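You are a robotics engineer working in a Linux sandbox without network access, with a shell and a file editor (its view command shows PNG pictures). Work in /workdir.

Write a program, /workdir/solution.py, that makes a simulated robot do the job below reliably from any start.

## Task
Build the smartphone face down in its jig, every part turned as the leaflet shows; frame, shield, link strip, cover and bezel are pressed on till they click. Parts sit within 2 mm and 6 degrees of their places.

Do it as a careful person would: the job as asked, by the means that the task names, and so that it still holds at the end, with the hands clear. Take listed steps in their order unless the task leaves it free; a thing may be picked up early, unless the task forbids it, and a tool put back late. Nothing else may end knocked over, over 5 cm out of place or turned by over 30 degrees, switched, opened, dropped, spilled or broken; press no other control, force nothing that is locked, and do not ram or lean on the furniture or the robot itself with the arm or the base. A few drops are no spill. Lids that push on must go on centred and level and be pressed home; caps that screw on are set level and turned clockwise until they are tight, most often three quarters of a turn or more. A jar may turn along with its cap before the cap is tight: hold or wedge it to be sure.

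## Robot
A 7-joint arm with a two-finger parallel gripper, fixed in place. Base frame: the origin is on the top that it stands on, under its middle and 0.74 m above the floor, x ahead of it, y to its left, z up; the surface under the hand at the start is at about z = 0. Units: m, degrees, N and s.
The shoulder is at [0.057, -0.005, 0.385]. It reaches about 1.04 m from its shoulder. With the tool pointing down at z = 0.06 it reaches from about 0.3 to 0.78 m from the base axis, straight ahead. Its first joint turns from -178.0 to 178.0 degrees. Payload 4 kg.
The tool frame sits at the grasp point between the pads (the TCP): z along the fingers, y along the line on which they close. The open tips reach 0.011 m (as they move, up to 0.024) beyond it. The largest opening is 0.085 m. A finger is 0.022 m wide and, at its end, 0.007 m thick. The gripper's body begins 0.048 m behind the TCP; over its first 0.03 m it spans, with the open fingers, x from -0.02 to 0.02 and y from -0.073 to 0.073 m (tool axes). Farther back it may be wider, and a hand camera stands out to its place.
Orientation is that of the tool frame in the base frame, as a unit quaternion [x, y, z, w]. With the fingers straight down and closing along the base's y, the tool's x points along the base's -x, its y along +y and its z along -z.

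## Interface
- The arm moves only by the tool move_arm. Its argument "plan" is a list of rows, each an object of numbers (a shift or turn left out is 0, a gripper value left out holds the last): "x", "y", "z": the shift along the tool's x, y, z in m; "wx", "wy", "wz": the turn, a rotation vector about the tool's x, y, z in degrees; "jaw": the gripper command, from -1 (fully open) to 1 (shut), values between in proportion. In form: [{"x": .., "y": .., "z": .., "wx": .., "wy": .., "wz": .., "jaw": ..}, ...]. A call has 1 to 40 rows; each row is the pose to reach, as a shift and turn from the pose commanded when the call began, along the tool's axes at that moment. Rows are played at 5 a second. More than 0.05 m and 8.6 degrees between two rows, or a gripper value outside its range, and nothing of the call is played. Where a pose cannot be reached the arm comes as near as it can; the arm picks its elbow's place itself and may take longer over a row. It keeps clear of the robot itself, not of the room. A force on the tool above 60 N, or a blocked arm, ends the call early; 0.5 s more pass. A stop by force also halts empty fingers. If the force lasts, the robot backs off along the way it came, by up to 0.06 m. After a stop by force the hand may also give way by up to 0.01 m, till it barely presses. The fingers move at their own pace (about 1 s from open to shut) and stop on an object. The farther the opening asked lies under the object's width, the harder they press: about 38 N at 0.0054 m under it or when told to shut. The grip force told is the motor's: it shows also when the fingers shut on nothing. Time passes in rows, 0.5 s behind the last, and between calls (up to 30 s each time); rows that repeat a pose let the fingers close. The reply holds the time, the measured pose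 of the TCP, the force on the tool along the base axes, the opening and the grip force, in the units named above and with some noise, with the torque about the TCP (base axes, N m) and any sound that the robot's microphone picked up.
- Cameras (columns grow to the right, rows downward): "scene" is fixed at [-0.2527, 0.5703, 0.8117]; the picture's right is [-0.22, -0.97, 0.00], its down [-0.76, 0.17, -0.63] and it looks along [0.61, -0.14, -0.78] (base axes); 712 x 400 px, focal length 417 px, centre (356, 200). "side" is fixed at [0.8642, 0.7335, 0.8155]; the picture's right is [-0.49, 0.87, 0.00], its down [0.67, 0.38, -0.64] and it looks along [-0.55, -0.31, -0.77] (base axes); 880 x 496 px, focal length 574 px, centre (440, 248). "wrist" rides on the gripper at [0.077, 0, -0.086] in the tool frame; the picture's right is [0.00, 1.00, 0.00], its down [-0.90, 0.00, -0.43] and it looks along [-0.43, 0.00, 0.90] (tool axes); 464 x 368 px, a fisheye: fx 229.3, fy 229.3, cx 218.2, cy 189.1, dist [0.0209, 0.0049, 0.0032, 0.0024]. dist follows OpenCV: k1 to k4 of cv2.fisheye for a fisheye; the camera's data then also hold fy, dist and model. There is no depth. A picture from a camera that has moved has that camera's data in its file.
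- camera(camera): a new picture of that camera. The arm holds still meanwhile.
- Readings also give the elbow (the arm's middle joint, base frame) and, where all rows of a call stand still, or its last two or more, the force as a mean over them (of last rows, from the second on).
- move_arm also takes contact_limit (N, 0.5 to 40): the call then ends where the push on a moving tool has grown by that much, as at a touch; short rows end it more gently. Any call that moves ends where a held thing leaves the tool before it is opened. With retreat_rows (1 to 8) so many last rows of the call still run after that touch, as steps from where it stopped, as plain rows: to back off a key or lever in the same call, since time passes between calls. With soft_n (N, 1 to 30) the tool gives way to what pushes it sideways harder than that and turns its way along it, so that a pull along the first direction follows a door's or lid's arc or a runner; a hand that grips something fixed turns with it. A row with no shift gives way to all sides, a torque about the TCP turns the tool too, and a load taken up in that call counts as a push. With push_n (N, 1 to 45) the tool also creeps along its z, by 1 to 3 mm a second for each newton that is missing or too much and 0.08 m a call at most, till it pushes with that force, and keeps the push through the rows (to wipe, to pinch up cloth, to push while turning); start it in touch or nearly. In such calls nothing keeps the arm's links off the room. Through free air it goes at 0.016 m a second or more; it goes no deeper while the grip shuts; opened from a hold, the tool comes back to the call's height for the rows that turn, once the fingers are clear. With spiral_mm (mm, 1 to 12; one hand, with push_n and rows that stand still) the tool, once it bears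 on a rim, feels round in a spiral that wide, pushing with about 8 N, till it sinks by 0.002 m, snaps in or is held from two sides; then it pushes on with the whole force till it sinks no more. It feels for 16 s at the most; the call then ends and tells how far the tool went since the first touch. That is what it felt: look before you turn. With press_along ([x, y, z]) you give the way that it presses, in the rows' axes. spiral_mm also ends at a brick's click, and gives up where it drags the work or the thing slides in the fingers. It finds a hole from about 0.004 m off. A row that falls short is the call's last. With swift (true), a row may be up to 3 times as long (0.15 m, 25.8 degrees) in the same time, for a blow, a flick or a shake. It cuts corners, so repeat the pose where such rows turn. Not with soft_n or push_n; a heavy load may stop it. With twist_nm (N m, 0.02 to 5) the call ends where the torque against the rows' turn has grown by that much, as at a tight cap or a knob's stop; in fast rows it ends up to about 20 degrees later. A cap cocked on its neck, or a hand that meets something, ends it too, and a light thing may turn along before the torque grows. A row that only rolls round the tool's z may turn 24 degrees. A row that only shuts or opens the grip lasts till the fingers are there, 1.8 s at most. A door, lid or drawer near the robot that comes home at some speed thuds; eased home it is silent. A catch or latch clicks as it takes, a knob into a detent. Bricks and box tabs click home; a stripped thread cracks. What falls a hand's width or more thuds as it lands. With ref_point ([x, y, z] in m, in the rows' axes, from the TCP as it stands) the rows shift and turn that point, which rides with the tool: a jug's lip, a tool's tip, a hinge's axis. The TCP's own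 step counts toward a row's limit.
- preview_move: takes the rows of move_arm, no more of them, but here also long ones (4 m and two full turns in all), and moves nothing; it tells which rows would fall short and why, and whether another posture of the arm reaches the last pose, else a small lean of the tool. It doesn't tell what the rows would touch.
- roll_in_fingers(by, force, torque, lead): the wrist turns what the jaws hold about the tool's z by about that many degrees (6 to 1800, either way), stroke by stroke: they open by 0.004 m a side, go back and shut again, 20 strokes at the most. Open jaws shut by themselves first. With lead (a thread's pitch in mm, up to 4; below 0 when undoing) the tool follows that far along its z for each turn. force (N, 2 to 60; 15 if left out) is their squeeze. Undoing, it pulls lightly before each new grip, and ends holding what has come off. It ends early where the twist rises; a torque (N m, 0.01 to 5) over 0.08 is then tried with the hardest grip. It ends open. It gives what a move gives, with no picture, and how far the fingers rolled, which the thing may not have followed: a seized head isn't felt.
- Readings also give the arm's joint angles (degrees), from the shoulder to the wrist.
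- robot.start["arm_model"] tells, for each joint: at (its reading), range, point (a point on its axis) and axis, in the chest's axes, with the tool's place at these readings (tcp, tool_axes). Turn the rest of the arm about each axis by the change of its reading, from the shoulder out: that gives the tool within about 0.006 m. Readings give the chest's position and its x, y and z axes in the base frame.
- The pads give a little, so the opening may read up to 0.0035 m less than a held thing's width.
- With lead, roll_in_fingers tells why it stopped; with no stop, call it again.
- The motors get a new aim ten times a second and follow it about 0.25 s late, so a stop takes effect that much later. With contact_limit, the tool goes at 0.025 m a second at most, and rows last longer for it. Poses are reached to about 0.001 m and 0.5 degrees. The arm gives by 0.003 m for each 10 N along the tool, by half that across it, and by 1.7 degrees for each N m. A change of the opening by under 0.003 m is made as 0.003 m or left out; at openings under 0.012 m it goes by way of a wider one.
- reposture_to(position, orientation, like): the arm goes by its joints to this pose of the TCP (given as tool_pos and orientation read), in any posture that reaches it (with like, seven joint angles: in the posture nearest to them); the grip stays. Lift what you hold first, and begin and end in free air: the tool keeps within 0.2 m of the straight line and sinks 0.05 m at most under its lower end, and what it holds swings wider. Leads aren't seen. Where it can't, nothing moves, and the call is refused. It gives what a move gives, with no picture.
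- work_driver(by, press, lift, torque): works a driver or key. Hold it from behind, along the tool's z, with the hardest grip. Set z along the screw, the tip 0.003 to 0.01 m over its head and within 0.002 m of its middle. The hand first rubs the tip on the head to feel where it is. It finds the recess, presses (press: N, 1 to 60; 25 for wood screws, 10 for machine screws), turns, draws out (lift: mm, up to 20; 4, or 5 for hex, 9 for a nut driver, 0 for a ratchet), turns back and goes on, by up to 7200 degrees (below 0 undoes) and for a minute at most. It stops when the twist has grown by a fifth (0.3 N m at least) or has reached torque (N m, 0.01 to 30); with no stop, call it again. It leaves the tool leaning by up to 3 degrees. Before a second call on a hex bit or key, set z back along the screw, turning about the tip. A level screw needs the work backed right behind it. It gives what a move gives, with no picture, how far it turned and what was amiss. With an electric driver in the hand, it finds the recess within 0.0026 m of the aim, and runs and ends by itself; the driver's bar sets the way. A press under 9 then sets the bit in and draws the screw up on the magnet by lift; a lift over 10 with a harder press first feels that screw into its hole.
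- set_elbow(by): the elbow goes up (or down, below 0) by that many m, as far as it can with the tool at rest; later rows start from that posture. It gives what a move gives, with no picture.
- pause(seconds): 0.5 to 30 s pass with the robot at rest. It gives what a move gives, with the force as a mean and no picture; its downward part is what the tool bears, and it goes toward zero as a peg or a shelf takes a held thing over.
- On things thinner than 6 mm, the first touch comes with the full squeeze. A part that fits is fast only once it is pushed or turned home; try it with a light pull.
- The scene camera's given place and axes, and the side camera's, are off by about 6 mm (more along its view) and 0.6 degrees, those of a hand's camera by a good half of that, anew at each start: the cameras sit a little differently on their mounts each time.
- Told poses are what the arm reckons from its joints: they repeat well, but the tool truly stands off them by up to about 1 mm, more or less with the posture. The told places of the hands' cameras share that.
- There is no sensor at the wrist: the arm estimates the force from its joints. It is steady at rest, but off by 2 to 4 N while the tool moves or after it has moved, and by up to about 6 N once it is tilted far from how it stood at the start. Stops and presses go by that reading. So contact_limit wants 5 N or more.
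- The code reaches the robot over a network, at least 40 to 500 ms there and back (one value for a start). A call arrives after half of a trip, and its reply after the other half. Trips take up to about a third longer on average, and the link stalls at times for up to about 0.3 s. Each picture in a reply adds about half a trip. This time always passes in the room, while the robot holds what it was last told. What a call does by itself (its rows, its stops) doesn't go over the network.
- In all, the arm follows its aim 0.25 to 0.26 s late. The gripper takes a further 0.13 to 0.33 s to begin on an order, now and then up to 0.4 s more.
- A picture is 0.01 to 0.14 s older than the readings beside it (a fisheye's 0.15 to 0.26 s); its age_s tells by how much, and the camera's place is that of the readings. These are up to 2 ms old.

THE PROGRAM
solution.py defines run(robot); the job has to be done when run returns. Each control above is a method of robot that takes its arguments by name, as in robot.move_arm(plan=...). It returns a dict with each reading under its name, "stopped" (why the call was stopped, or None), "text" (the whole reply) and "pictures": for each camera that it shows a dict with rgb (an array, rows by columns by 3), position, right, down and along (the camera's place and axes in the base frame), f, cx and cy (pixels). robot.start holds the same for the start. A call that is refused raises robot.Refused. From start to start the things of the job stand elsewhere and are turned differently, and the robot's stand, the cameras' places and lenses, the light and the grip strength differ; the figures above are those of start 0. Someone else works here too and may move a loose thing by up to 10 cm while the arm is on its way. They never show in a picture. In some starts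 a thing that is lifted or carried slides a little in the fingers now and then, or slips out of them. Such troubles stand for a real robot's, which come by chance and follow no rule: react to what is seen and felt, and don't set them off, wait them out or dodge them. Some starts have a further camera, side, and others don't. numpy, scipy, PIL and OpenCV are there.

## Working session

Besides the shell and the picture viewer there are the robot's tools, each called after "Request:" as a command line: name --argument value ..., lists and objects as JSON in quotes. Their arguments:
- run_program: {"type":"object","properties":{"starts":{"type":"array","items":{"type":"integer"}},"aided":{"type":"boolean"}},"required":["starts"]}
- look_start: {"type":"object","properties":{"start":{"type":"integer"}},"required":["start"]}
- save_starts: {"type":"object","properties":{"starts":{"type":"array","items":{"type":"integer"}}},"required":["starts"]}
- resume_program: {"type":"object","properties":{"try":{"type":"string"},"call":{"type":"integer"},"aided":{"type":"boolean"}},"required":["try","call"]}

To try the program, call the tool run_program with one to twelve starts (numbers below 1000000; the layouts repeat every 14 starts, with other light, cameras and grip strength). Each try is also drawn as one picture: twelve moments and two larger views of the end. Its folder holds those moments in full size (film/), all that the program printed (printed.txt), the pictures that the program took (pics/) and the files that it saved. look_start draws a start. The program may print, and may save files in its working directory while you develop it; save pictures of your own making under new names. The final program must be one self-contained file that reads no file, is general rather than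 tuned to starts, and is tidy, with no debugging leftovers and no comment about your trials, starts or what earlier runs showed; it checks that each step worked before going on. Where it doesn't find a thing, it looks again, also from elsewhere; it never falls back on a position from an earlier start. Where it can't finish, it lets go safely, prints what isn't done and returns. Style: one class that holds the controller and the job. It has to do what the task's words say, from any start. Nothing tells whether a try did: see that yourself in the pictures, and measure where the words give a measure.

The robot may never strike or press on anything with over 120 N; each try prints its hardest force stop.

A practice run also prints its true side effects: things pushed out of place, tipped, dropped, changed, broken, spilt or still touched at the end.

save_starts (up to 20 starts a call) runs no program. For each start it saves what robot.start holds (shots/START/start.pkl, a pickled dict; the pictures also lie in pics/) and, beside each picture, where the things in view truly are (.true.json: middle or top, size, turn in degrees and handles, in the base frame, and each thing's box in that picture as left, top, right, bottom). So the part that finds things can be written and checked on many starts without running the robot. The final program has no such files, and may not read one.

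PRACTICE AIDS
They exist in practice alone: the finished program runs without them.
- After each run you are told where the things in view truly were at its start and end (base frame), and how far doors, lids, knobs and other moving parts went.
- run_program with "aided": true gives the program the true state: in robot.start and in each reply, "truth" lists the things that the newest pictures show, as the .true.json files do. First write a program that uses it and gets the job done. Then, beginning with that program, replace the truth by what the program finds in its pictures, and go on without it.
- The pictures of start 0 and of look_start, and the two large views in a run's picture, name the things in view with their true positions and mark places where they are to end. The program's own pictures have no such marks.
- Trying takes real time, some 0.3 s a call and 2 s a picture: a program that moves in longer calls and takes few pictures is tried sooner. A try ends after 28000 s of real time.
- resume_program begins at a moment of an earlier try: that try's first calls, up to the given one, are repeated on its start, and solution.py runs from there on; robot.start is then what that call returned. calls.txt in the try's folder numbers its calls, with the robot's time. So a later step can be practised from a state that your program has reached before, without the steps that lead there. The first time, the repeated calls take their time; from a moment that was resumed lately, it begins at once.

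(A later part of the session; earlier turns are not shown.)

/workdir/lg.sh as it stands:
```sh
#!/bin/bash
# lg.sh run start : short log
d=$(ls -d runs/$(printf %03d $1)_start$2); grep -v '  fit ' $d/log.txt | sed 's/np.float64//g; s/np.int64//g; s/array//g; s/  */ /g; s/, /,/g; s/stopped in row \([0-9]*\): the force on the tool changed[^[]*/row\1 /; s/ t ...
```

Request:
run_program --starts '[112,114,116,117,118,119,120,121,122,123,124,125]' --aided false

```text
start 112: the program ran to its end; ended at 1190 s after 928 calls; force stops 0; side effects: none; picture: runs/037_start112/film.png
truly, at the start (base frame, m): display panel middle [0.196, 0.511, 0.007], turned -97.0 degrees; black loudspeaker middle [0.11, 0.375, 0.014], turned 180.0 degrees; blue charging board middle [0.056, 0.375, 0.013], turned 180.0 degrees; vibration motor middle [0.06, 0.437, 0.014], turned 180.0 degrees; green main board middle [0.105, 0.313, 0.014], turned 180.0 degrees; white earpiece middle [0.208, 0.437, 0.014], turned 180.0 degrees; gold camera middle [0.158, 0.437, 0.014], turned 180.0 degrees; silver camera middle [0.11, 0.437, 0.015], turned 180.0 degrees; flat phone battery middle [0.395, 0.505, 0.002], turned -87.0 degrees; phone frame middle [0.586, 0.417, 0.014], turned 108.0 degrees; copper shield middle [0.032, 0.313, 0.012], turned 180.0 degrees; orange link strip middle [-0.008, 0.403, 0.012], turned 180.0 degrees; teal phone cover middle [0.668, 0.354, 0.009], turned -176.0 degrees; camera bezel middle [0.18, 0.389, 0.013], turned 180.0 degrees; phone jig middle [0.34, 0.355, 0.013], turned 180.0 degrees; blue parts tray middle [0.1, 0.375, 0.007], turned 180.0 degrees
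truly, at the end (base frame, m): display panel middle [0.34, 0.355, 0.022], turned 180.0 degrees; black loudspeaker middle [0.359, 0.407, 0.028], turned -180.0 degrees; blue charging board middle [0.339, 0.407, 0.028], turned -180.0 degrees; vibration motor middle [0.321, 0.407, 0.028], turned -180.0 degrees; green main board middle [0.34, 0.326, 0.029], turned -180.0 degrees; white earpiece middle [0.356, 0.303, 0.028], turned -180.0 degrees; gold camera middle [0.338, 0.303, 0.029], turned -180.0 degrees; silver camera middle [0.321, 0.303, 0.029], turned 180.0 degrees; flat phone battery middle [0.34, 0.369, 0.028], turned -180.0 degrees; phone frame middle [0.34, 0.355, 0.025], turned -180.0 degrees; orange link strip middle [0.339, 0.369, 0.032], turned 180.0 degrees; teal phone cover middle [0.34, 0.355, 0.031], turned -180.0 degrees; camera bezel middle [0.33, 0.303, 0.037], turned 180.0 degrees; phone jig middle [0.34, 0.355, 0.013], turned -180.0 degrees; smartphone leaflet middle [0.384, 0.065, 0.133], turned -166.0 degrees; blue parts tray middle [0.099, 0.375, 0.007], turned 180.0 degrees
looking for the bezel
the phone is built

start 114: the program ran to its end; ended at 2843 s after 1538 calls; force stops 0; side effects: none; picture: runs/037_start114/film.png
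truly, at the start (base frame, m): display panel middle [0.704, -0.203, 0.013], turned 104.0 degrees; black loudspeaker middle [0.408, 0.052, 0.014], turned 140.0 degrees; blue charging board middle [0.366, 0.086, 0.013], turned 140.0 degrees; vibration motor middle [0.408, 0.131, 0.014], turned 140.0 degrees; green main board middle [0.364, 0.007, 0.014], turned 140.0 degrees; white earpiece middle [0.523, 0.037, 0.014], turned 140.0 degrees; gold camera middle [0.484, 0.069, 0.014], turned 140.0 degrees; silver camera middle [0.447, 0.099, 0.015], turned 140.0 degrees; flat phone battery middle [0.438, 0.217, 0.002], turned -156.0 degrees; phone frame middle [0.822, -0.282, 0.015], turned 149.0 degrees; copper shield middle [0.427, -0.025, 0.012], turned -165.0 degrees; orange link strip middle [0.334, 0.148, 0.012], turned 140.0 degrees; teal phone cover middle [0.855, -0.34, 0.009], turned 149.0 degrees; camera bezel middle [0.47, 0.018, 0.013], turned 140.0 degrees; smartphone leaflet middle [0.333, -0.254, 0.133], turned 133.0 degrees; phone jig middle [0.562, -0.131, 0.013], turned 135.0 degrees
truly, at the end (base frame, m): 
the frame slipped out of the fingers; trying again
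looking for the gold camera
the battery slipped out of the fingers; trying again
the silver camera is no longer where it was; trying again
looking for the silver camera
the fingers missed the silver camera; trying again
the fingers missed the silver camera; trying again
the fingers missed the silver camera; trying again
the fingers missed the silver camera; trying again
the fingers missed the silver camera; trying again
the fingers missed the silver camera; trying again
the fingers missed the silver camera; trying again
the fingers missed the silver camera; trying again
the fingers missed the silver camera; trying again
the fingers missed the silver camera; trying again
the fingers missed the silver camera; trying again
the fingers missed the silver camera; trying again
the fingers missed the silver camera; trying again
the fingers missed the silver camera; trying again
the fingers missed the silver camera; trying again
the fingers missed the silver camera; trying again
the fingers missed the silver camera; trying again
the fingers missed the silver camera; trying again
the fingers missed the silver camera; trying again
the fingers missed the silver camera; trying again
the fingers missed the silver camera; trying again
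the fingers missed the silver camera; trying again
the fingers missed the silver camera; trying again
the fingers missed the silver camera; trying again
the fingers missed the silver camera; trying again
the silver camera could not be put in its place; not done: silver camera, cover, bezel

start 116: the program ran to its end; ended at 1474 s after 913 calls; force stops 1, the hardest at 60 N; side effects: none; picture: runs/037_start116/film.png
truly, at the start (base frame, m): display panel middle [0.765, -0.184, 0.009], turned -54.0 degrees; black loudspeaker middle [0.414, 0.046, 0.014], turned 135.0 degrees; blue charging board middle [0.375, 0.084, 0.013], turned 135.0 degrees; vibration motor middle [0.422, 0.125, 0.014], turned 135.0 degrees; green main board middle [0.366, 0.006, 0.014], turned 135.0 degrees; white earpiece middle [0.527, 0.021, 0.014], turned 135.0 degrees; gold camera middle [0.491, 0.056, 0.014], turned 135.0 degrees; silver camera middle [0.457, 0.09, 0.015], turned 135.0 degrees; flat phone battery middle [0.579, 0.072, 0.008], turned -175.0 degrees; phone frame middle [0.726, -0.366, 0.013], turned 101.0 degrees; copper shield middle [0.315, 0.057, 0.012], turned 135.0 degrees; orange link strip middle [0.35, 0.149, 0.012], turned 135.0 degrees; teal phone cover middle [0.809, -0.419, 0.009], turned 134.0 degrees; camera bezel middle [0.473, 0.007, 0.013], turned 135.0 degrees; smartphone leaflet middle [0.332, -0.275, 0.133], turned 143.0 degrees
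truly, at the end (base frame, m): display panel middle [0.562, -0.13, 0.022], turned 135.0 degrees; black loudspeaker middle [0.612, -0.108, 0.028], turned 135.0 degrees; blue charging board middle [0.598, -0.093, 0.028], turned 135.0 degrees; vibration motor middle [0.585, -0.08, 0.028], turned 135.0 degrees; green main board middle [0.541, -0.151, 0.029], turned 134.0 degrees; white earpiece middle [0.536, -0.178, 0.028], turned 135.0 degrees; gold camera middle [0.523, -0.165, 0.029], turned 136.0 degrees; silver camera middle [0.512, -0.153, 0.029], turned 135.0 degrees; flat phone battery middle [0.572, -0.121, 0.028], turned 135.0 degrees; phone frame middle [0.562, -0.13, 0.025], turned 135.0 degrees; orange link strip middle [0.571, -0.12, 0.032], turned 133.0 degrees; teal phone cover middle [0.562, -0.13, 0.031], turned 135.0 degrees; camera bezel middle [0.518, -0.16, 0.037], turned 135.0 degrees; phone jig middle [0.562, -0.131, 0.013], turned 135.0 degrees; smartphone leaflet middle [0.332, -0.275, 0.133], turned 143.0 degrees; blue parts tray middle [0.747, -0.354, 0.006], turned 134.0 degrees
the frame slipped out of the fingers; trying again
the phone is built

start 117: the program ran to its end; ended at 2024 s after 1379 calls; force stops 1, the hardest at 60 N; side effects: none; picture: runs/037_start117/film.png
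truly, at the start (base frame, m): display panel middle [0.869, -0.302, 0.015], turned -179.0 degrees; black loudspeaker middle [0.412, 0.051, 0.014], turned 137.0 degrees; blue charging board middle [0.372, 0.088, 0.013], turned 137.0 degrees; vibration motor middle [0.417, 0.131, 0.014], turned 137.0 degrees; green main board middle [0.366, 0.009, 0.014], turned 137.0 degrees; white earpiece middle [0.526, 0.03, 0.014], turned 137.0 degrees; gold camera middle [0.489, 0.064, 0.014], turned 137.0 degrees; silver camera middle [0.454, 0.097, 0.015], turned 137.0 degrees; flat phone battery middle [0.395, 0.232, 0.01], turned -79.0 degrees; phone frame middle [0.728, -0.204, 0.013], turned -57.0 degrees; copper shield middle [0.312, 0.059, 0.012], turned 137.0 degrees; orange link strip middle [0.344, 0.152, 0.012], turned 137.0 degrees; teal phone cover middle [0.853, -0.3, 0.009], turned 156.0 degrees; camera bezel middle [0.473, 0.014, 0.013], turned 137.0 degrees; smartphone leaflet middle [0.356, -0.304, 0.133], turned 147.0 degrees; phone jig middle [0.562, -0.131, 0.013], turned 135.0 degrees
truly, at the end (base frame, m): display panel middle [0.562, -0.131, 0.022], turned 135.0 degrees; black loudspeaker middle [0.612, -0.108, 0.028], turned 134.0 degrees; vibration motor middle [0.585, -0.08, 0.028], turned 135.0 degrees; green main board middle [0.542, -0.152, 0.029], turned 135.0 degrees; white earpiece middle [0.537, -0.179, 0.028], turned 135.0 degrees; gold camera middle [0.523, -0.166, 0.029], turned 134.0 degrees; silver camera middle [0.512, -0.154, 0.029], turned 135.0 degrees; flat phone battery middle [0.572, -0.121, 0.028], turned 135.0 degrees; phone frame middle [0.562, -0.131, 0.025], turned 135.0 degrees; orange link strip middle [0.571, -0.121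, 0.031], turned 134.0 degrees; teal phone cover middle [0.562, -0.131, 0.031], turned 135.0 degrees; camera bezel middle [0.518, -0.16, 0.037], turned 135.0 degrees; phone jig middle [0.562, -0.131, 0.013], turned 135.0 degrees; blue parts tray middle [0.764, -0.258, 0.006], turned 155.0 degrees; smartphone leaflet middle [0.356, -0.304, 0.133], turned 147.0 degrees; blue parts tray middle [0.406, 0.053, 0.007], turned 137.0 degrees
looking for the link strip
the phone is built

start 118: the program ran to its end; ended at 1590 s after 1265 calls; force stops 0; side effects: none; picture: runs/037_start118/film.png
truly, at the start (base frame, m): display panel middle [0.451, 0.46, 0.008], turned 61.0 degrees; black loudspeaker middle [0.151, 0.326, 0.014], turned 178.0 degrees; blue charging board middle [0.097, 0.327, 0.013], turned 178.0 degrees; vibration motor middle [0.103, 0.389, 0.014], turned 178.0 degrees; green main board middle [0.144, 0.264, 0.014], turned 178.0 degrees; white earpiece middle [0.251, 0.385, 0.014], turned 178.0 degrees; gold camera middle [0.201, 0.386, 0.014], turned 178.0 degrees; silver camera middle [0.153, 0.388, 0.015], turned 178.0 degrees; flat phone battery middle [0.347, 0.451, 0.002], turned 58.0 degrees; phone frame middle [0.599, 0.303, 0.013], turned 90.0 degrees; copper shield middle [0.203, 0.269, 0.009], turned 140.0 degrees; orange link strip middle [0.034, 0.357, 0.012], turned 178.0 degrees; teal phone cover middle [0.726, 0.336, 0.009], turned -178.0 degrees; camera bezel middle [0.221, 0.337, 0.013], turned 178.0 degrees; phone jig middle [0.39, 0.305, 0.013], turned 180.0 degrees; blue parts tray middle [0.141, 0.326, 0.007], turned 178.0 degrees
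truly, at the end (base frame, m): display panel middle [0.39, 0.305, 0.022], turned -180.0 degrees; black loudspeaker middle [0.409, 0.356, 0.028], turned -180.0 degrees; blue charging board middle [0.389, 0.356, 0.028], turned -180.0 degrees; vibration motor middle [0.371, 0.356, 0.028], turned 180.0 degrees; green main board middle [0.392, 0.275, 0.03], turned 180.0 degrees; white earpiece middle [0.406, 0.252, 0.028], turned 180.0 degrees; gold camera middle [0.387, 0.252, 0.029], turned 180.0 degrees; silver camera middle [0.371, 0.252, 0.029], turned 180.0 degrees; flat phone battery middle [0.39, 0.319, 0.028], turned 180.0 degrees; phone frame middle [0.39, 0.305, 0.026], turned 180.0 degrees; copper shield middle [0.407, 0.275, 0.034], turned 179.0 degrees; orange link strip middle [0.387, 0.35, 0.031], turned -178.0 degrees; teal phone cover middle [0.726, 0.336, 0.009], turned -178.0 degrees; camera bezel middle [0.221, 0.337, 0.013], turned 178.0 degrees; phone jig middle [0.39, 0.305, 0.013], turned 180.0 degrees; blue parts tray middle [0.141, 0.326, 0.007], turned 178.0 degrees
the fingers missed the gold camera; trying again
no click was heard from the link strip
looking for the charging board
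solution.py:1642: UserWarning: Gimbal lock detected. Setting third angle to zero since it is not possible to uniquely determine all angles.
  views = self.locate(name)
the charging board is nowhere to be seen; not done: charging board, cover, bezel

start 119: the program ran to its end; ended at 1123 s after 875 calls; force stops 1, the hardest at 60 N; side effects: none; picture: runs/037_start119/film.png
truly, at the start (base frame, m): display panel middle [0.582, 0.227, 0.013], turned 97.0 degrees; black loudspeaker middle [0.16, 0.325, 0.014], turned 180.0 degrees; blue charging board middle [0.106, 0.325, 0.013], turned 180.0 degrees; vibration motor middle [0.11, 0.387, 0.014], turned 180.0 degrees; green main board middle [0.155, 0.263, 0.014], turned 180.0 degrees; white earpiece middle [0.258, 0.387, 0.014], turned 180.0 degrees; gold camera middle [0.208, 0.387, 0.014], turned 180.0 degrees; silver camera middle [0.16, 0.387, 0.015], turned 180.0 degrees; flat phone battery middle [-0.017, 0.316, 0.01], turned 154.0 degrees; phone frame middle [0.669, 0.373, 0.014], turned -56.0 degrees; copper shield middle [0.082, 0.263, 0.012], turned 180.0 degrees; orange link strip middle [0.042, 0.353, 0.012], turned 180.0 degrees; teal phone cover middle [0.762, 0.343, 0.009], turned -172.0 degrees; camera bezel middle [0.23, 0.339, 0.013], turned 180.0 degrees; phone jig middle [0.39, 0.305, 0.013], turned 180.0 degrees; blue parts tray middle [0.15, 0.325, 0.007], turned 180.0 degrees
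truly, at the end (base frame, m): display panel middle [0.39, 0.305, 0.022], turned -180.0 degrees; black loudspeaker middle [0.409, 0.357, 0.028], turned 180.0 degrees; blue charging board middle [0.389, 0.357, 0.028], turned 180.0 degrees; vibration motor middle [0.371, 0.357, 0.028], turned -180.0 degrees; green main board middle [0.39, 0.276, 0.029], turned -180.0 degrees; white earpiece middle [0.406, 0.253, 0.028], turned 179.0 degrees; gold camera middle [0.387, 0.253, 0.029], turned 179.0 degrees; silver camera middle [0.372, 0.253, 0.029], turned 179.0 degrees; flat phone battery middle [0.391, 0.32, 0.028], turned -180.0 degrees; phone frame middle [0.39, 0.305, 0.025], turned 180.0 degrees; copper shield middle [0.406, 0.276, 0.032], turned -180.0 degrees; orange link strip middle [0.389, 0.319, 0.031], turned 179.0 degrees; teal phone cover middle [0.39, 0.305, 0.031], turned 180.0 degrees; camera bezel middle [0.38, 0.253, 0.037], turned 180.0 degrees; phone jig middle [0.39, 0.305, 0.013], turned 180.0 degrees; blue parts tray middle [0.149, 0.325, 0.007], turned -180.0 degrees
the frame slipped out of the fingers; trying again
the phone is built

start 120: the program ran to its end; ended at 1406 s after 873 calls; force stops 1, the hardest at 60 N; side effects: none; picture: runs/037_start120/film.png
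truly, at the start (base frame, m): display panel middle [0.681, 0.004, 0.011], turned -42.0 degrees; black loudspeaker middle [0.343, 0.188, 0.014], turned 135.0 degrees; blue charging board middle [0.305, 0.226, 0.013], turned 135.0 degrees; vibration motor middle [0.351, 0.267, 0.014], turned 135.0 degrees; green main board middle [0.296, 0.147, 0.014], turned 135.0 degrees; white earpiece middle [0.456, 0.162, 0.014], turned 135.0 degrees; gold camera middle [0.421, 0.197, 0.014], turned 135.0 degrees; silver camera middle [0.387, 0.231, 0.015], turned 135.0 degrees; flat phone battery middle [0.512, -0.136, 0.009], turned 44.0 degrees; phone frame middle [0.764, -0.132, 0.015], turned -40.0 degrees; copper shield middle [0.345, 0.113, 0.009], turned 38.0 degrees; orange link strip middle [0.279, 0.291, 0.012], turned 135.0 degrees; teal phone cover middle [0.762, -0.197, 0.009], turned 140.0 degrees; camera bezel middle [0.402, 0.148, 0.013], turned 135.0 degrees; smartphone leaflet middle [0.311, -0.219, 0.133], turned 123.0 degrees; blue parts tray middle [0.692, -0.138, 0.006], turned 140.0 degrees
truly, at the end (base frame, m): display panel middle [0.492, 0.011, 0.022], turned 135.0 degrees; black loudspeaker middle [0.541, 0.034, 0.028], turned 135.0 degrees; blue charging board middle [0.528, 0.048, 0.028], turned 135.0 degrees; vibration motor middle [0.514, 0.061, 0.028], turned 134.0 degrees; green main board middle [0.471, -0.01, 0.029], turned 135.0 degrees; white earpiece middle [0.466, -0.037, 0.028], turned 135.0 degrees; gold camera middle [0.453, -0.024, 0.029], turned 135.0 degrees; silver camera middle [0.441, -0.012, 0.029], turned 135.0 degrees; flat phone battery middle [0.502, 0.021, 0.028], turned 135.0 degrees; phone frame middle [0.492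, 0.011, 0.025], turned 135.0 degrees; copper shield middle [0.482, -0.021, 0.032], turned -48.0 degrees; orange link strip middle [0.501, 0.021, 0.032], turned 134.0 degrees; teal phone cover middle [0.492, 0.011, 0.031], turned 135.0 degrees; camera bezel middle [0.447, -0.018, 0.037], turned 135.0 degrees; phone jig middle [0.491, 0.011, 0.013], turned 135.0 degrees; blue parts tray middle [0.336, 0.195, 0.007], turned 135.0 degrees
the fingers missed the gold camera; trying again
the phone is built

start 121: the program ran to its end; ended at 1875 s after 1097 calls; force stops 0; side effects: none; picture: runs/037_start121/film.png
truly, at the start (base frame, m): display panel middle [0.756, -0.29, 0.013], turned 27.0 degrees; black loudspeaker middle [0.272, 0.117, 0.014], turned 135.0 degrees; blue charging board middle [0.234, 0.155, 0.013], turned 135.0 degrees; vibration motor middle [0.281, 0.196, 0.014], turned 135.0 degrees; green main board middle [0.225, 0.076, 0.014], turned 135.0 degrees; white earpiece middle [0.385, 0.091, 0.014], turned 135.0 degrees; gold camera middle [0.35, 0.127, 0.014], turned 135.0 degrees; silver camera middle [0.316, 0.161, 0.015], turned 135.0 degrees; flat phone battery middle [0.445, 0.138, 0.002], turned 139.0 degrees; phone frame middle [0.553, -0.247, 0.013], turned -122.0 degrees; copper shield middle [0.286, 0.046, 0.01], turned 119.0 degrees; orange link strip middle [0.209, 0.22, 0.012], turned 135.0 degrees; teal phone cover middle [0.696, -0.282, 0.009], turned 140.0 degrees; camera bezel middle [0.332, 0.077, 0.013], turned 135.0 degrees; phone jig middle [0.421, -0.06, 0.013], turned 135.0 degrees; blue parts tray middle [0.625, -0.223, 0.006], turned 140.0 degrees
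truly, at the end (base frame, m): display panel middle [0.421, -0.06, 0.022], turned 135.0 degrees; black loudspeaker middle [0.47, -0.037, 0.028], turned 135.0 degrees; blue charging board middle [0.456, -0.023, 0.028], turned 135.0 degrees; vibration motor middle [0.443, -0.01, 0.028], turned 135.0 degrees; green main board middle [0.4, -0.08, 0.029], turned 135.0 degrees; white earpiece middle [0.395, -0.108, 0.028], turned 135.0 degrees; gold camera middle [0.381, -0.094, 0.029], turned 135.0 degrees; silver camera middle [0.37, -0.083, 0.029], turned 135.0 degrees; flat phone battery middle [0.43, -0.05, 0.028], turned 135.0 degrees; phone frame middle [0.421, -0.06, 0.025], turned 135.0 degrees; copper shield middle [0.411, -0.091, 0.032], turned 133.0 degrees; orange link strip middle [0.429, -0.05, 0.031], turned 134.0 degrees; teal phone cover middle [0.421, -0.06, 0.031], turned 135.0 degrees; camera bezel middle [0.376, -0.089, 0.037], turned 135.0 degrees; phone jig middle [0.421, -0.06, 0.013], turned 135.0 degrees; smartphone leaflet middle [0.272, -0.27, 0.133], turned 127.0 degrees
looking for the shield
the battery slipped out of the fingers; trying again
the arm finds no way there; trying again
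the phone is built

start 122: the program ran to its end; ended at 1225 s after 940 calls; force stops 1, the hardest at 60 N; side effects: none; picture: runs/037_start122/film.png
truly, at the start (base frame, m): display panel middle [0.639, -0.136, 0.013], turned 143.0 degrees; black loudspeaker middle [0.344, 0.13, 0.014], turned 134.0 degrees; blue charging board middle [0.306, 0.169, 0.013], turned 134.0 degrees; vibration motor middle [0.354, 0.209, 0.014], turned 134.0 degrees; green main board middle [0.295, 0.091, 0.014], turned 134.0 degrees; white earpiece middle [0.456, 0.102, 0.014], turned 134.0 degrees; gold camera middle [0.422, 0.138, 0.014], turned 134.0 degrees; silver camera middle [0.388, 0.173, 0.015], turned 134.0 degrees; flat phone battery middle [0.431, 0.043, 0.011], turned 23.0 degrees; phone frame middle [0.736, -0.198, 0.015], turned -114.0 degrees; copper shield middle [0.245, 0.143, 0.012], turned 134.0 degrees; orange link strip middle [0.282, 0.234, 0.012], turned 134.0 degrees; teal phone cover middle [0.787, -0.246, 0.009], turned 143.0 degrees; camera bezel middle [0.402, 0.089, 0.013], turned 134.0 degrees; blue parts tray middle [0.337, 0.137, 0.007], turned 134.0 degrees; phone jig middle [0.491, -0.06, 0.013], turned 135.0 degrees
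truly, at the end (base frame, m): display panel middle [0.491, -0.06, 0.022], turned 135.0 degrees; black loudspeaker middle [0.541, -0.037, 0.028], turned 136.0 degrees; blue charging board middle [0.527, -0.023, 0.028], turned 135.0 degrees; vibration motor middle [0.513, -0.009, 0.028], turned 135.0 degrees; green main board middle [0.471, -0.081, 0.029], turned 135.0 degrees; white earpiece middle [0.466, -0.108, 0.028], turned 134.0 degrees; gold camera middle [0.452, -0.095, 0.029], turned 135.0 degrees; silver camera middle [0.441, -0.084, 0.029], turned 134.0 degrees; flat phone battery middle [0.501, -0.05, 0.028], turned 135.0 degrees; phone frame middle [0.491, -0.06, 0.025], turned 135.0 degrees; copper shield middle [0.482, -0.092, 0.032], turned 135.0 degrees; orange link strip middle [0.5, -0.05, 0.032], turned 135.0 degrees; teal phone cover middle [0.491, -0.06, 0.031], turned 135.0 degrees; camera bezel middle [0.447, -0.09, 0.037], turned 135.0 degrees; phone jig middle [0.492, -0.06, 0.013], turned 135.0 degrees; smartphone leaflet middle [0.293, -0.248, 0.133], turned 125.0 degrees
the motor slipped out of the fingers; trying again
the shield slipped out of the fingers; trying again
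the phone is built

start 123: the program ran to its end; ended at 1517 s after 1055 calls; force stops 0; side effects: none; picture: runs/037_start123/film.png
truly, at the start (base frame, m): display panel middle [0.556, -0.193, 0.013], turned -11.0 degrees; black loudspeaker middle [0.336, 0.137, 0.014], turned 131.0 degrees; blue charging board middle [0.301, 0.177, 0.013], turned 131.0 degrees; vibration motor middle [0.35, 0.215, 0.014], turned 131.0 degrees; green main board middle [0.286, 0.1, 0.014], turned 131.0 degrees; white earpiece middle [0.447, 0.103, 0.014], turned 131.0 degrees; gold camera middle [0.414, 0.141, 0.014], turned 131.0 degrees; silver camera middle [0.383, 0.177, 0.015], turned 131.0 degrees; flat phone battery middle [0.596, -0.094, 0.013], turned 124.0 degrees; phone frame middle [0.723, -0.198, 0.015], turned -45.0 degrees; copper shield middle [0.392, 0.123, 0.009], turned 34.0 degrees; orange link strip middle [0.28, 0.244, 0.012], turned 131.0 degrees; teal phone cover middle [0.782, -0.229, 0.009], turned 148.0 degrees; camera bezel middle [0.4, 0.1, 0.013], turned 128.0 degrees; smartphone leaflet middle [0.315, -0.253, 0.133], turned 132.0 degrees; phone jig middle [0.491, -0.06, 0.013], turned 135.0 degrees
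truly, at the end (base frame, m): display panel middle [0.491, -0.06, 0.022], turned 135.0 degrees; black loudspeaker middle [0.541, -0.037, 0.028], turned 135.0 degrees; blue charging board middle [0.527, -0.023, 0.028], turned 135.0 degrees; vibration motor middle [0.513, -0.01, 0.028], turned 135.0 degrees; green main board middle [0.47, -0.081, 0.029], turned 135.0 degrees; white earpiece middle [0.466, -0.108, 0.028], turned 135.0 degrees; gold camera middle [0.452, -0.095, 0.029], turned 135.0 degrees; silver camera middle [0.441, -0.084, 0.029], turned 135.0 degrees; flat phone battery middle [0.501, -0.05, 0.028], turned 135.0 degrees; phone frame middle [0.491, -0.06, 0.025], turned 135.0 degrees; copper shield middle [0.481, -0.092, 0.032], turned -45.0 degrees; orange link strip middle [0.5, -0.05, 0.031], turned 135.0 degrees; teal phone cover middle [0.491, -0.06, 0.031], turned 135.0 degrees; camera bezel middle [0.447, -0.089, 0.037], turned 133.0 degrees; phone jig middle [0.491, -0.06, 0.013], turned 135.0 degrees; smartphone leaflet middle [0.315, -0.253, 0.133], turned 132.0 degrees
looking for the shield
looking for the bezel
the fingers missed the gold camera; trying again
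looking for the shield
looking for the bezel
the phone is built

start 124: the program ran to its end; ended at 1237 s after 847 calls; force stops 1, the hardest at 60 N; side effects: none; picture: runs/037_start124/film.png
truly, at the start (base frame, m): display panel middle [0.629, 0.308, 0.013], turned 178.0 degrees; black loudspeaker middle [0.251, 0.324, 0.014], turned 178.0 degrees; blue charging board middle [0.197, 0.326, 0.013], turned 178.0 degrees; vibration motor middle [0.203, 0.388, 0.014], turned 178.0 degrees; green main board middle [0.244, 0.262, 0.014], turned 178.0 degrees; white earpiece middle [0.351, 0.383, 0.014], turned 178.0 degrees; gold camera middle [0.301, 0.384, 0.014], turned 178.0 degrees; silver camera middle [0.253, 0.386, 0.015], turned 178.0 degrees; flat phone battery middle [0.579, 0.466, 0.002], turned -73.0 degrees; phone frame middle [0.727, 0.363, 0.013], turned 129.0 degrees; copper shield middle [0.171, 0.264, 0.012], turned 178.0 degrees; orange link strip middle [0.134, 0.356, 0.012], turned 178.0 degrees; teal phone cover middle [0.814, 0.299, 0.009], turned 177.0 degrees; camera bezel middle [0.322, 0.336, 0.013], turned 178.0 degrees; smartphone leaflet middle [0.426, 0.054, 0.133], turned 173.0 degrees
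truly, at the end (base frame, m): display panel middle [0.49, 0.305, 0.022], turned 180.0 degrees; black loudspeaker middle [0.509, 0.356, 0.028], turned 180.0 degrees; blue charging board middle [0.489, 0.356, 0.028], turned 180.0 degrees; vibration motor middle [0.47, 0.356, 0.028], turned 180.0 degrees; green main board middle [0.49, 0.275, 0.029], turned 180.0 degrees; white earpiece middle [0.506, 0.253, 0.028], turned 180.0 degrees; gold camera middle [0.487, 0.253, 0.029], turned 180.0 degrees; silver camera middle [0.471, 0.253, 0.029], turned 180.0 degrees; flat phone battery middle [0.49, 0.318, 0.028], turned 180.0 degrees; phone frame middle [0.49, 0.305, 0.025], turned 180.0 degrees; orange link strip middle [0.489, 0.318, 0.031], turned 179.0 degrees; teal phone cover middle [0.49, 0.305, 0.031], turned -180.0 degrees; camera bezel middle [0.479, 0.253, 0.037], turned 180.0 degrees; phone jig middle [0.49, 0.305, 0.013], turned -180.0 degrees; blue parts tray middle [0.722, 0.304, 0.006], turned 177.0 degrees; smartphone leaflet middle [0.426, 0.054, 0.133], turned 173.0 degrees
the phone is built

start 125: the program ran to its end; ended at 1201 s after 928 calls; force stops 0; side effects: none; picture: runs/037_start125/film.png
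truly, at the start (base frame, m): display panel middle [0.603, 0.403, 0.012], turned 17.0 degrees; black loudspeaker middle [0.193, 0.33, 0.014], turned -180.0 degrees; blue charging board middle [0.139, 0.33, 0.013], turned -180.0 degrees; vibration motor middle [0.143, 0.392, 0.014], turned -180.0 degrees; green main board middle [0.188, 0.268, 0.014], turned -180.0 degrees; white earpiece middle [0.291, 0.392, 0.014], turned -180.0 degrees; gold camera middle [0.241, 0.392, 0.014], turned -180.0 degrees; silver camera middle [0.193, 0.392, 0.015], turned -180.0 degrees; flat phone battery middle [-0.026, 0.356, 0.002], turned 132.0 degrees; phone frame middle [0.749, 0.286, 0.015], turned 155.0 degrees; copper shield middle [0.123, 0.282, 0.01], turned -52.0 degrees; orange link strip middle [0.075, 0.357, 0.012], turned -180.0 degrees; teal phone cover middle [0.799, 0.321, 0.009], turned -174.0 degrees; camera bezel middle [0.263, 0.344, 0.013], turned -180.0 degrees; smartphone leaflet middle [0.469, 0.026, 0.133], turned -174.0 degrees; phone jig middle [0.44, 0.305, 0.013], turned 180.0 degrees
truly, at the end (base frame, m): display panel middle [0.44, 0.305, 0.022], turned -180.0 degrees; black loudspeaker middle [0.459, 0.356, 0.028], turned -180.0 degrees; blue charging board middle [0.44, 0.356, 0.028], turned 180.0 degrees; vibration motor middle [0.421, 0.356, 0.028], turned -180.0 degrees; green main board middle [0.441, 0.275, 0.029], turned 180.0 degrees; white earpiece middle [0.456, 0.253, 0.028], turned 180.0 degrees; gold camera middle [0.437, 0.253, 0.029], turned 180.0 degrees; silver camera middle [0.421, 0.253, 0.029], turned 180.0 degrees; flat phone battery middle [0.44, 0.318, 0.028], turned 180.0 degrees; phone frame middle [0.44, 0.305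, 0.025], turned 180.0 degrees; copper shield middle [0.456, 0.275, 0.032], turned 4.0 degrees; orange link strip middle [0.44, 0.318, 0.031], turned -180.0 degrees; teal phone cover middle [0.44, 0.305, 0.031], turned 180.0 degrees; camera bezel middle [0.43, 0.253, 0.037], turned 180.0 degrees; phone jig middle [0.44, 0.305, 0.013], turned -180.0 degrees; smartphone leaflet middle [0.469, 0.026, 0.133], turned -174.0 degrees
the phone is built
```

```bash
cd /workdir; W=150 ./lg.sh 37 118 | grep -v refused | sed -n '/===== main board/,$p' | grep -v -E "hollow" | head -90 | cut -c1-150
```

```text
[527] ===== main board cpu 50
[541] RATING main board 0.73 [144.88,264.91,10.63] [178.2,-0.0,0.0] 
[545] carry main board 0.9 hardness 0 shove None
[545] PLAN main board [144.89,265.01,10.86] [178.2,-0.0,0.0] hold [0.0,0.0,19.66] [90.0,0.0,0.0] cost 0.8924 width 0.0523 bite 0.0020
[550] last look [0.16,0.24,0.0] [-0.2,-0.0,0.0] 0.7563930038435319
[553] at grip [0.13,0.46,0.33] [0.2,0.1,-0.1]
[554] closed [0.61,-0.15,0.23] [0.2,-0.2,0.2] 0.0525 16.7 [0.91 1.69 0.8 ]
[559] grip [-0.73,-1.39,-0.07] [0.2,-0.1,-0.8] 0.6 1
[562] grip [-0.04,-0.25,0.0] [0.1,-0.1,0.2] 0.63 1
[563] above rim -0.0 drop 1.0 [0.14,-0.42,1.74] [-0.1,0.0,0.0]
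[568] down [-0.13,0.52,0.85] [0.4,0.0,-0.2] [0.03 1.17 2.91]
[578] RATING main board 0.68 [391.5,305.7,30.29] [-179.6,0.4,6.7] 
[578] MISFIT main board [0.16,1.85,0.16] [0.2,-0.8,7.9] rise 2.34
[578] ===== shield cpu 53
[588] RATING shield 0.86 [204.63,270.48,7.35] [139.5,15.6,-11.6] 
[598] carry shield 2.7 hardness 0 shove None
[598] PLAN shield [204.45,270.54,8.03] [139.5,15.6,-11.6] hold [-0.0,-2.02,25.56] [-90.0,10.0,0.0] cost 2.7325 width 0.0185 bite 0.0007
[603] last look [0.19,0.0,0.0] [0.1,-0.0,0.0] 0.9900411441255458
[605] at grip [-0.0,0.26,-0.31] [0.0,-0.1,0.1]
[606] closed [0.17,0.3,0.3] [0.0,-0.1,0.1] 0.0189 17.3 [0.83 1.24 1.3 ]
[611] grip [-0.84,2.51,-0.04] [-0.3,-0.0,0.2] 0.87 1
[614] grip [0.11,0.33,0.0] [-0.2,0.0,0.2] 0.9 1
[615] above rim 0.9 drop 0.7 [0.09,-0.31,2.48] [-0.1,-0.3,-0.1]
[619] down [0.27,0.05,1.17] [-0.1,-0.3,-0.2] [ 0.31 2.33 -0.12]
[629] RATING shield 0.84 [404.65,307.55,36.16] [1.7,-0.0,-0.0] 
[629] MISFIT shield [-0.25,-0.15,1.36] [-0.1,-0.1,-1.0] rise 1.54
[633] ! move_arm row39 ['heard: snap',"stopped in row 39: the force on the tool changed by as much as was asked; the commanded pose now lies on the ro
[633] pressed shield [-2.64,-2.5,1.68] [-0.2,-0.2,0.5] [-1.2 -1. 5.4]
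[642] RATING shield 0.84 [407.07,309.91,34.84] [2.6,-0.0,-0.0] 
[642] MISFIT shield [0.13,0.5,0.06] [-0.4,-0.0,2.0] rise 0.39
[642] ===== link strip cpu 57
[652] RATING link strip 0.8 [34.59,358.35,10.74] [178.2,0.0,-0.0] 
[654] carry link strip 0.2 hardness 0 shove None
[654] PLAN link strip [34.59,358.36,10.86] [178.2,0.0,-0.0] hold [0.0,0.0,21.6] [90.0,0.0,0.0] cost 0.1942 width 0.0100 bite 0.0019
[659] last look [0.15,-0.16,0.0] [-0.0,-0.0,-0.0] 0.9765202511150244
[661] at grip [0.17,-0.35,-0.14] [0.1,0.1,-0.1]
[662] closed [0.27,-0.26,-0.14] [0.1,0.1,-0.1] 0.0101 27.7 [0.28 1.66 0.77]
[667] grip [-0.75,-0.37,0.06] [-0.1,0.0,-1.5] 0.68 1
[670] grip [-0.26,-0.05,0.05] [0.1,0.0,-1.6] 0.64 1
[671] above rim 2.7 drop 0.0 [0.17,0.02,4.04] [-0.0,0.3,-0.0]
[676] down [0.26,-0.51,0.43] [0.1,-0.3,-0.1] [-0.49 0.47 1.63]
[686] RATING link strip 0.5 [388.58,350.97,30.13] [-176.9,0.0,-0.0] 
[686] MISFIT link strip [0.28,0.13,-4.86] [0.1,2.2,0.2] rise -4.53
[705] pressed strip 30 [ 0.2 -8.1 10.5] [-1.1 8.31 34.16] 0
[714] RATING link strip 0.83 [383.65,361.18,30.01] [-175.6,-0.0,0.0] 
[714] carry link strip 0.9 hardness 0 shove None
[714] PLAN link strip [383.55,361.19,29.69] [-175.6,-0.0,0.0] hold [-0.0,-18.78,21.6] [90.0,0.0,0.0] cost 0.9397 width 0.0100 bite 0.0019
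[718] last look [-0.36,0.56,0.0] [-0.1,-0.0,-0.0] 0.8180692034727024
[720] at grip [0.02,-0.06,0.09] [0.0,-0.1,0.1]
[721] closed [0.02,-0.06,0.09] [0.0,-0.1,0.1] 0.0101 15.8 [-0.55 1.41 0.28]
[726] grip [-0.66,0.11,0.0] [-0.5,0.0,0.1] 0.41 9
[729] grip [-0.22,-0.02,0.01] [0.1,0.0,0.2] 0.46 9
[730] above rim 2.7 drop 0.0 [0.16,0.46,4.57] [-0.2,-0.1,0.3]
[735] down [0.16,0.74,1.19] [0.4,0.0,0.1] [ 0.53 0.31 -0.24]
[745] RATING link strip 0.5 [388.0,350.69,30.5] [-173.6,0.0,0.0] 
[745] MISFIT link strip [0.89,0.32,-4.84] [3.4,2.3,0.6] rise -4.21
[745] MEND link strip 0
[745] PLAN link strip [387.98,350.77,29.9] [-173.6,2.3,0.6] hold [-0.0,-26.62,23.17] [90.0,10.0,0.0] cost 2.0707 width 0.0100 bite 0.0019
[749] last look [0.18,0.51,0.0] [-0.2,-0.0,-0.0] 0.8113413686783958
[751] at grip [0.18,-0.3,0.09] [0.2,-0.1,-0.0]
[752] closed [0.29,-0.29,0.01] [0.2,-0.1,-0.0] 0.0119 29.3 [-0.17 0.82 1.76]
[757] grip [-0.0,-0.2,0.02] [-0.2,-0.0,-0.5] 0.47 9
[760] grip [-0.17,-0.44,0.01] [-0.3,-0.0,-0.1] 0.42 9
[761] above rim 2.7 drop 0.0 [-0.25,0.26,4.25] [-0.1,0.1,-0.1]
[765] down [-0.05,0.15,0.95] [-0.1,0.1,-0.1] [0.78 1.63 1.83]
[775] RATING link strip 0.44 [389.5,350.45,30.4] [-177.1,0.0,-0.0] 
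[775] MISFIT link strip [-0.95,0.56,-4.89] [-0.3,0.8,0.1] rise -4.77
[795] pressed strip 32 [-0.6 -4.7 9.2] [-2.51 2.67 43.07] 0
[804] RATING link strip 0.63 [387.14,351.21,30.05] [-177.1,-0.0,0.0] 
[804] MISFIT link strip [0.71,0.01,-5.33] [-0.4,-5.3,0.3] rise -4.59
[826] pressed strip 36 [-1.1 0. 8.4] [-3.52 -3.13 55.2 ] 0
[835] RATING link strip 0.61 [384.21,352.92,29.97] [-177.0,-0.0,0.0] 
[835] MISFIT link strip [3.34,-2.13,-5.56] [-0.1,-3.9,0.3] rise -4.96
[835] MEND link strip 1
[835] PLAN link strip [384.05,352.97,29.39] [-176.9,-3.9,0.3] hold [-0.0,-26.62,23.17] [90.0,10.0,0.0] cost 2.2031 width 0.0100 bite 0.0019
[839] last look [-0.12,0.4,0.0] [0.1,0.0,-0.0] 0.8163449445856819
[842] at grip [0.58,0.49,-0.38] [-0.3,-0.2,0.1]
[843] closed [0.06,0.67,-0.38] [-0.5,0.2,-0.0] 0.0119 26.6 [-0.08 0.24 1.18]
[848] grip [-0.05,0.06,0.01] [-0.6,-0.0,-0.2] 0.44 9
[851] grip [0.21,-0.35,0.01] [-0.1,-0.0,-0.1] 0.43 9
[852] above rim 2.7 drop 0.0 [-0.0,0.01,4.42] [-0.1,-0.0,0.1]
[854] down [-0.0,0.01,0.22] [-0.1,-0.0,0.1] [0.11 0.63 1.71]
[864] RATING link strip 0.46 [387.48,350.92,30.6] [-177.8,0.0,-0.0] 
[864] MISFIT link strip [0.39,-0.05,-5.4] [-1.0,0.3,-0.1] rise -5.28
[886] pressed strip 36 [-1. -0.1 9.2] [-3.37 -1.52 52.35] 0
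[895] RATING link strip 0.6 [385.52,349.4,30.14] [-177.9,-0.0,0.0] 
[895] MISFIT link strip [2.3,1.28,-5.94] [-1.1,-5.2,0.1] rise -5.33
[895] MEND link strip 2
[895] PLAN link strip [385.32,349.5,29.37] [-177.8,-5.2,0.1] hold [-0.0,-26.62,23.17] [90.0,10.0,0.0] cost 2.2028 width 0.0100 bite 0.0019
[899] last look [-0.2,0.66,0.0] [0.2,0.0,-0.0] 0.8660015075164232
```

```bash
cd /workdir; W=150 ./lg.sh 37 114 | grep -v refused | sed -n '/===== battery/,$p' | grep -v -E "hollow| down| grip" | head -100 | cut -c1-150
```

```text
[659] ===== battery cpu 197
[667] RATING battery 0.92 [437.15,216.41,-0.95] [-155.7,-0.0,0.0] 
[667] carry battery 1.8 hardness 0 shove None
[667] PLAN battery [437.07,216.61,-0.34] [-155.7,-0.0,0.0] hold [0.0,0.0,21.6] [90.0,0.0,0.0] cost 1.8485 width 0.0521 bite 0.0016
[672] last look [-0.08,-0.04,-0.0] [0.1,-0.0,-0.0] 0.9819399322989781
[675] closed [0.27,0.42,-0.54] [0.2,-0.0,-0.2] 0.0524 18.0 [-1.89 1.05 1.53]
[678] SLIP reposture_to the held thing left the tool; the commanded pose is now the measured one [572.8,-121.2,69.7] [-134.5,-0.2,0.1] 0.0471 0.0
[678] TROUBLE the battery slipped out of the fingers
[685] RATING battery 0.63 [568.31,-117.17,26.54] [136.5,-0.0,0.0] 
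[685] MISFIT battery [5.68,-0.03,0.84] [0.2,-2.6,0.3] rise 2.2
[685] MEND battery 0
[686] SLIDE battery [ 5.5 -5.5 -0. ] 0 [568.27,-117.77,54.46] [-134.7,0.0,0.0]
[689] ! move_arm row15 ["stopped in row 15: the force on the tool changed by as much as was asked; the commanded pose now lies on the row's line,as fa
[690] slid [-0.19,-0.77,0.3] [-0.4,0.2,-0.1] [-1.5 3.1 0. ]
[700] RATING battery 0.65 [572.05,-121.02,25.21] [134.7,-0.0,-0.0] 
[700] MISFIT battery [-0.15,-0.36,-0.2] [-0.1,-0.0,-1.3] rise 0.43
[700] ===== main board cpu 201
[722] RATING main board 0.81 [363.98,6.3,11.46] [140.4,-0.0,0.0] 
[726] carry main board 0.8 hardness 0 shove None
[726] PLAN main board [363.76,6.14,10.67] [140.4,-0.0,0.0] hold [0.0,0.0,19.66] [90.0,0.0,0.0] cost 0.8245 width 0.0523 bite 0.0020
[731] last look [-0.25,-0.14,0.0] [0.4,-0.0,0.0] 0.8335772086627228
[735] closed [0.37,0.28,0.04] [-0.1,0.3,-0.2] 0.0524 15.0 [-2.69 1.39 0.16]
[744] above rim 0.0 drop 0.0 [0.59,-0.03,1.79] [-0.1,-0.2,0.3]
[759] RATING main board 0.75 [563.84,-130.34,29.88] [134.9,-0.0,-0.0] 
[759] MISFIT main board [-0.39,-0.21,0.54] [0.1,-0.1,0.1] rise 0.6
[759] ===== shield cpu 204
[768] RATING shield 0.91 [426.79,-26.44,10.9] [15.2,0.0,-0.0] 
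[768] carry shield 2.4 hardness 0 shove None
[768] PLAN shield [426.77,-26.35,10.66] [-164.8,0.0,0.0] hold [0.0,1.6,25.84] [-90.0,10.0,0.0] cost 2.4051 width 0.0185 bite 0.0004
[773] last look [0.02,-0.25,-0.0] [-0.3,0.0,0.0] 0.8696224052797836
[777] closed [0.39,-0.38,-1.45] [0.1,0.0,0.2] 0.0182 16.1 [-1.04 1.21 4.69]
[786] above rim 0.9 drop 0.0 [0.44,-0.47,3.03] [0.2,-0.1,-0.2]
[800] RATING shield 0.82 [573.65,-141.8,36.11] [133.5,0.0,0.0] 
[800] MISFIT shield [0.19,0.4,1.42] [-1.4,1.0,0.8] rise 1.73
[804] ! move_arm None ['heard: snap']
[804] pressed shield [-2.7,-3.97,3.19] [0.0,-0.3,0.4] [-4.7 2.9 29.2]
[813] RATING shield 0.74 [572.79,-142.18,35.67] [134.5,0.0,0.0] 
[813] MISFIT shield [-0.15,0.57,0.77] [-0.5,4.4,1.7] rise 1.77
[813] ===== link strip cpu 211
[823] RATING link strip 0.9 [332.82,147.33,11.23] [-40.2,0.0,-0.0] 
[827] carry link strip 0.2 hardness 0 shove None
[827] PLAN link strip [332.92,147.46,10.67] [139.9,-0.0,0.0] hold [0.0,0.0,21.6] [-90.0,0.0,0.0] cost 0.1753 width 0.0100 bite 0.0019
[832] last look [0.01,0.01,0.0] [0.1,0.0,0.0] 0.9778712326677801
[835] closed [0.03,0.1,0.07] [-0.1,0.2,-0.1] 0.0099 25.2 [-0.85 2.92 1.37]
[844] above rim 2.7 drop 0.0 [-0.42,-0.29,4.38] [0.1,-0.1,0.1]
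[859] RATING link strip 0.73 [591.73,-99.31,36.02] [135.3,0.0,0.0] 
[859] MISFIT link strip [-0.19,0.46,1.18] [-0.0,1.2,0.4] rise 1.58
[876] ! move_arm None ['heard: snap']
[876] pressed strip 26 [-1.3 0.9 2. ] [-2.62 1.53 36.67] 1
[885] RATING link strip 0.85 [587.51,-102.78,34.64] [135.2,-0.0,0.0] 
[885] MISFIT link strip [0.29,6.27,-1.09] [-0.0,-5.1,0.3] rise -0.37
[885] MEND link strip 0
[885] PLAN link strip [587.29,-102.71,34.1] [135.4,-5.1,0.3] hold [0.0,6.26,21.6] [90.0,0.0,0.0] cost 0.3383 width 0.0100 bite 0.0019
[889] last look [-0.03,0.04,0.0] [-0.3,0.0,0.0] 0.9214561891540433
[892] closed [-0.11,0.17,-0.47] [0.1,0.0,0.1] 0.0099 22.7 [-1.49 2.55 0.88]
[901] above rim 2.7 drop 0.0 [-0.18,0.27,4.03] [-0.1,0.1,0.0]
[916] RATING link strip 0.67 [591.95,-98.99,35.16] [134.2,0.0,-0.0] 
[916] MISFIT link strip [0.08,0.17,-0.0] [0.1,1.2,-0.4] rise 0.4
[916] ===== main board cpu 216
[924] RATING main board 0.7 [561.39,-130.06,30.2] [134.0,-1.5,9.1] 
[924] carry main board 3.4 hardness 0 shove None
[924] PLAN main board [561.74,-129.74,31.73] [134.0,-1.5,9.1] hold [0.0,2.62,20.46] [90.0,0.0,0.0] cost 3.4168 width 0.0523 bite 0.0012
[928] last look [-0.04,-2.32,-0.0] [1.5,0.0,-0.0] 0.5189281405437219
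[931] closed [-0.21,0.32,-0.1] [0.3,-0.2,0.1] 0.0524 18.5 [-1.86 3.19 2.14]
[940] above rim 6.8 drop 3.5 [-0.42,0.27,8.71] [-0.3,0.0,-0.1]
[952] RATING main board 0.7 [540.77,-151.6,25.22] [135.3,-0.0,0.0] 
[952] MISFIT main board [0.49,0.25,0.1] [-0.1,-2.5,4.4] rise 2.22
[952] ===== cover cpu 220
[958] CHECK motor 0.81 [0.04,0.31,0.19] [-0.0,0.1,-1.0]
[958] CHECK charging board 0.51 [0.54,-0.01,-0.17] [-1.2,1.3,0.3]
[958] CHECK loudspeaker 0.71 [0.64,0.48,0.25] [0.0,-0.5,1.6]
[958] CHECK silver camera 0.27 [0.2,-3.03,-0.67] [0.7,2.5,-2.5]
[958] CHECK gold camera 0.53 [0.75,-0.9,0.67] [0.7,-5.5,-1.4]
[958] CHECK earpiece 0.85 [0.54,-0.29,-0.03] [-0.1,-1.1,-0.6]
[958] CHECK battery 0.71 [0.1,-0.51,0.38] [0.0,0.4,0.9]
[958] CHECK main board 0.65 [0.39,-0.06,0.67] [0.3,-1.8,3.0]
[972] RATING silver camera 0.43 [530.44,-133.88,28.25] [44.9,-0.0,0.0] [-0.0,-0.0,7.2] [180.0,0.0,180.0]
[972] carry silver camera 7.3 hardness 0.0 shove None
[972] PLAN silver camera [530.68,-133.77,29.04] [45.3,-0.0,0.0] hold [18.28,0.0,25.07] [0.0,60.0,0.0] cost 7.2708 width 0.0146 bite 0.0026
[980] last look [0.23,-3.34,-0.0] [0.0,-0.0,0.0] 0.7727272727272727
[980] TROUBLE the silver camera is no longer where it was
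[994] RATING silver camera 0.2 [574.83,-94.62,35.82] [41.8,-17.4,1.1] 
[1009] RATING silver camera 1.43 [583.3,-239.24,-0.81] [47.3,0.0,-0.0] [-0.0,-0.0,7.2] [180.0,0.0,180.0]
[1009] carry silver camera 7.4 hardness 0.0 shove None
[1009] PLAN silver camera [583.19,-239.36,-0.34] [47.4,0.0,-0.0] hold [0.0,18.33,22.62] [90.0,60.0,-0.0] cost 7.3774 width 0.0145 bite 0.0051
[1016] last look [-0.17,0.3,0.0] [-0.0,-0.0,-0.0] 1.0
[1018] ! move_arm row4 ["stopped in row 4: the force on the tool changed by as much as was asked; the commanded pose now lies on the row's line,as far
[1021] closed [7.62,0.45,-4.04] [-0.1,-0.4,0.2] 0.0099 0.0 [-1.96 -1.81 3.57]
[1022] TROUBLE the fingers missed the silver camera
[1032] RATING silver camera 1.39 [583.3,-239.22,-0.96] [46.9,-0.0,0.0] [-0.0,-0.0,7.2] [180.0,0.0,180.0]
[1032] carry silver camera 8.5 hardness 0.0 shove None
[1032] PLAN silver camera [583.47,-239.05,-0.34] [46.9,-0.0,0.0] hold [0.0,18.33,22.62] [90.0,60.0,-0.0] cost 8.5299 width 0.0145 bite 0.0051
[1037] last look [-0.56,0.23,0.0] [0.1,0.0,0.0] 1.0
[1039] ! move_arm row4 ["stopped in row 4: the force on the tool changed by as much as was asked; the commanded pose now lies on the row's line,as far
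[1042] closed [6.7,-0.58,-4.03] [-0.1,-0.5,0.1] 0.0103 0.1 [-0.86 -0.55 4.06]
[1043] TROUBLE the fingers missed the silver camera
[1053] RATING silver camera 1.38 [583.19,-239.46,-0.98] [46.8,0.0,0.0] [-0.0,-0.0,7.2] [180.0,0.0,180.0]
[1053] carry silver camera 9.9 hardness 0.0 shove None
[1053] PLAN silver camera [583.37,-239.28,-0.34] [46.8,0.0,0.0] hold [-2.14,18.33,23.94] [79.7,59.5,-11.9] cost 9.9004 width 0.0145 bite 0.0029
[1058] last look [-0.1,0.63,-0.0] [0.0,0.0,0.0] 1.0
```

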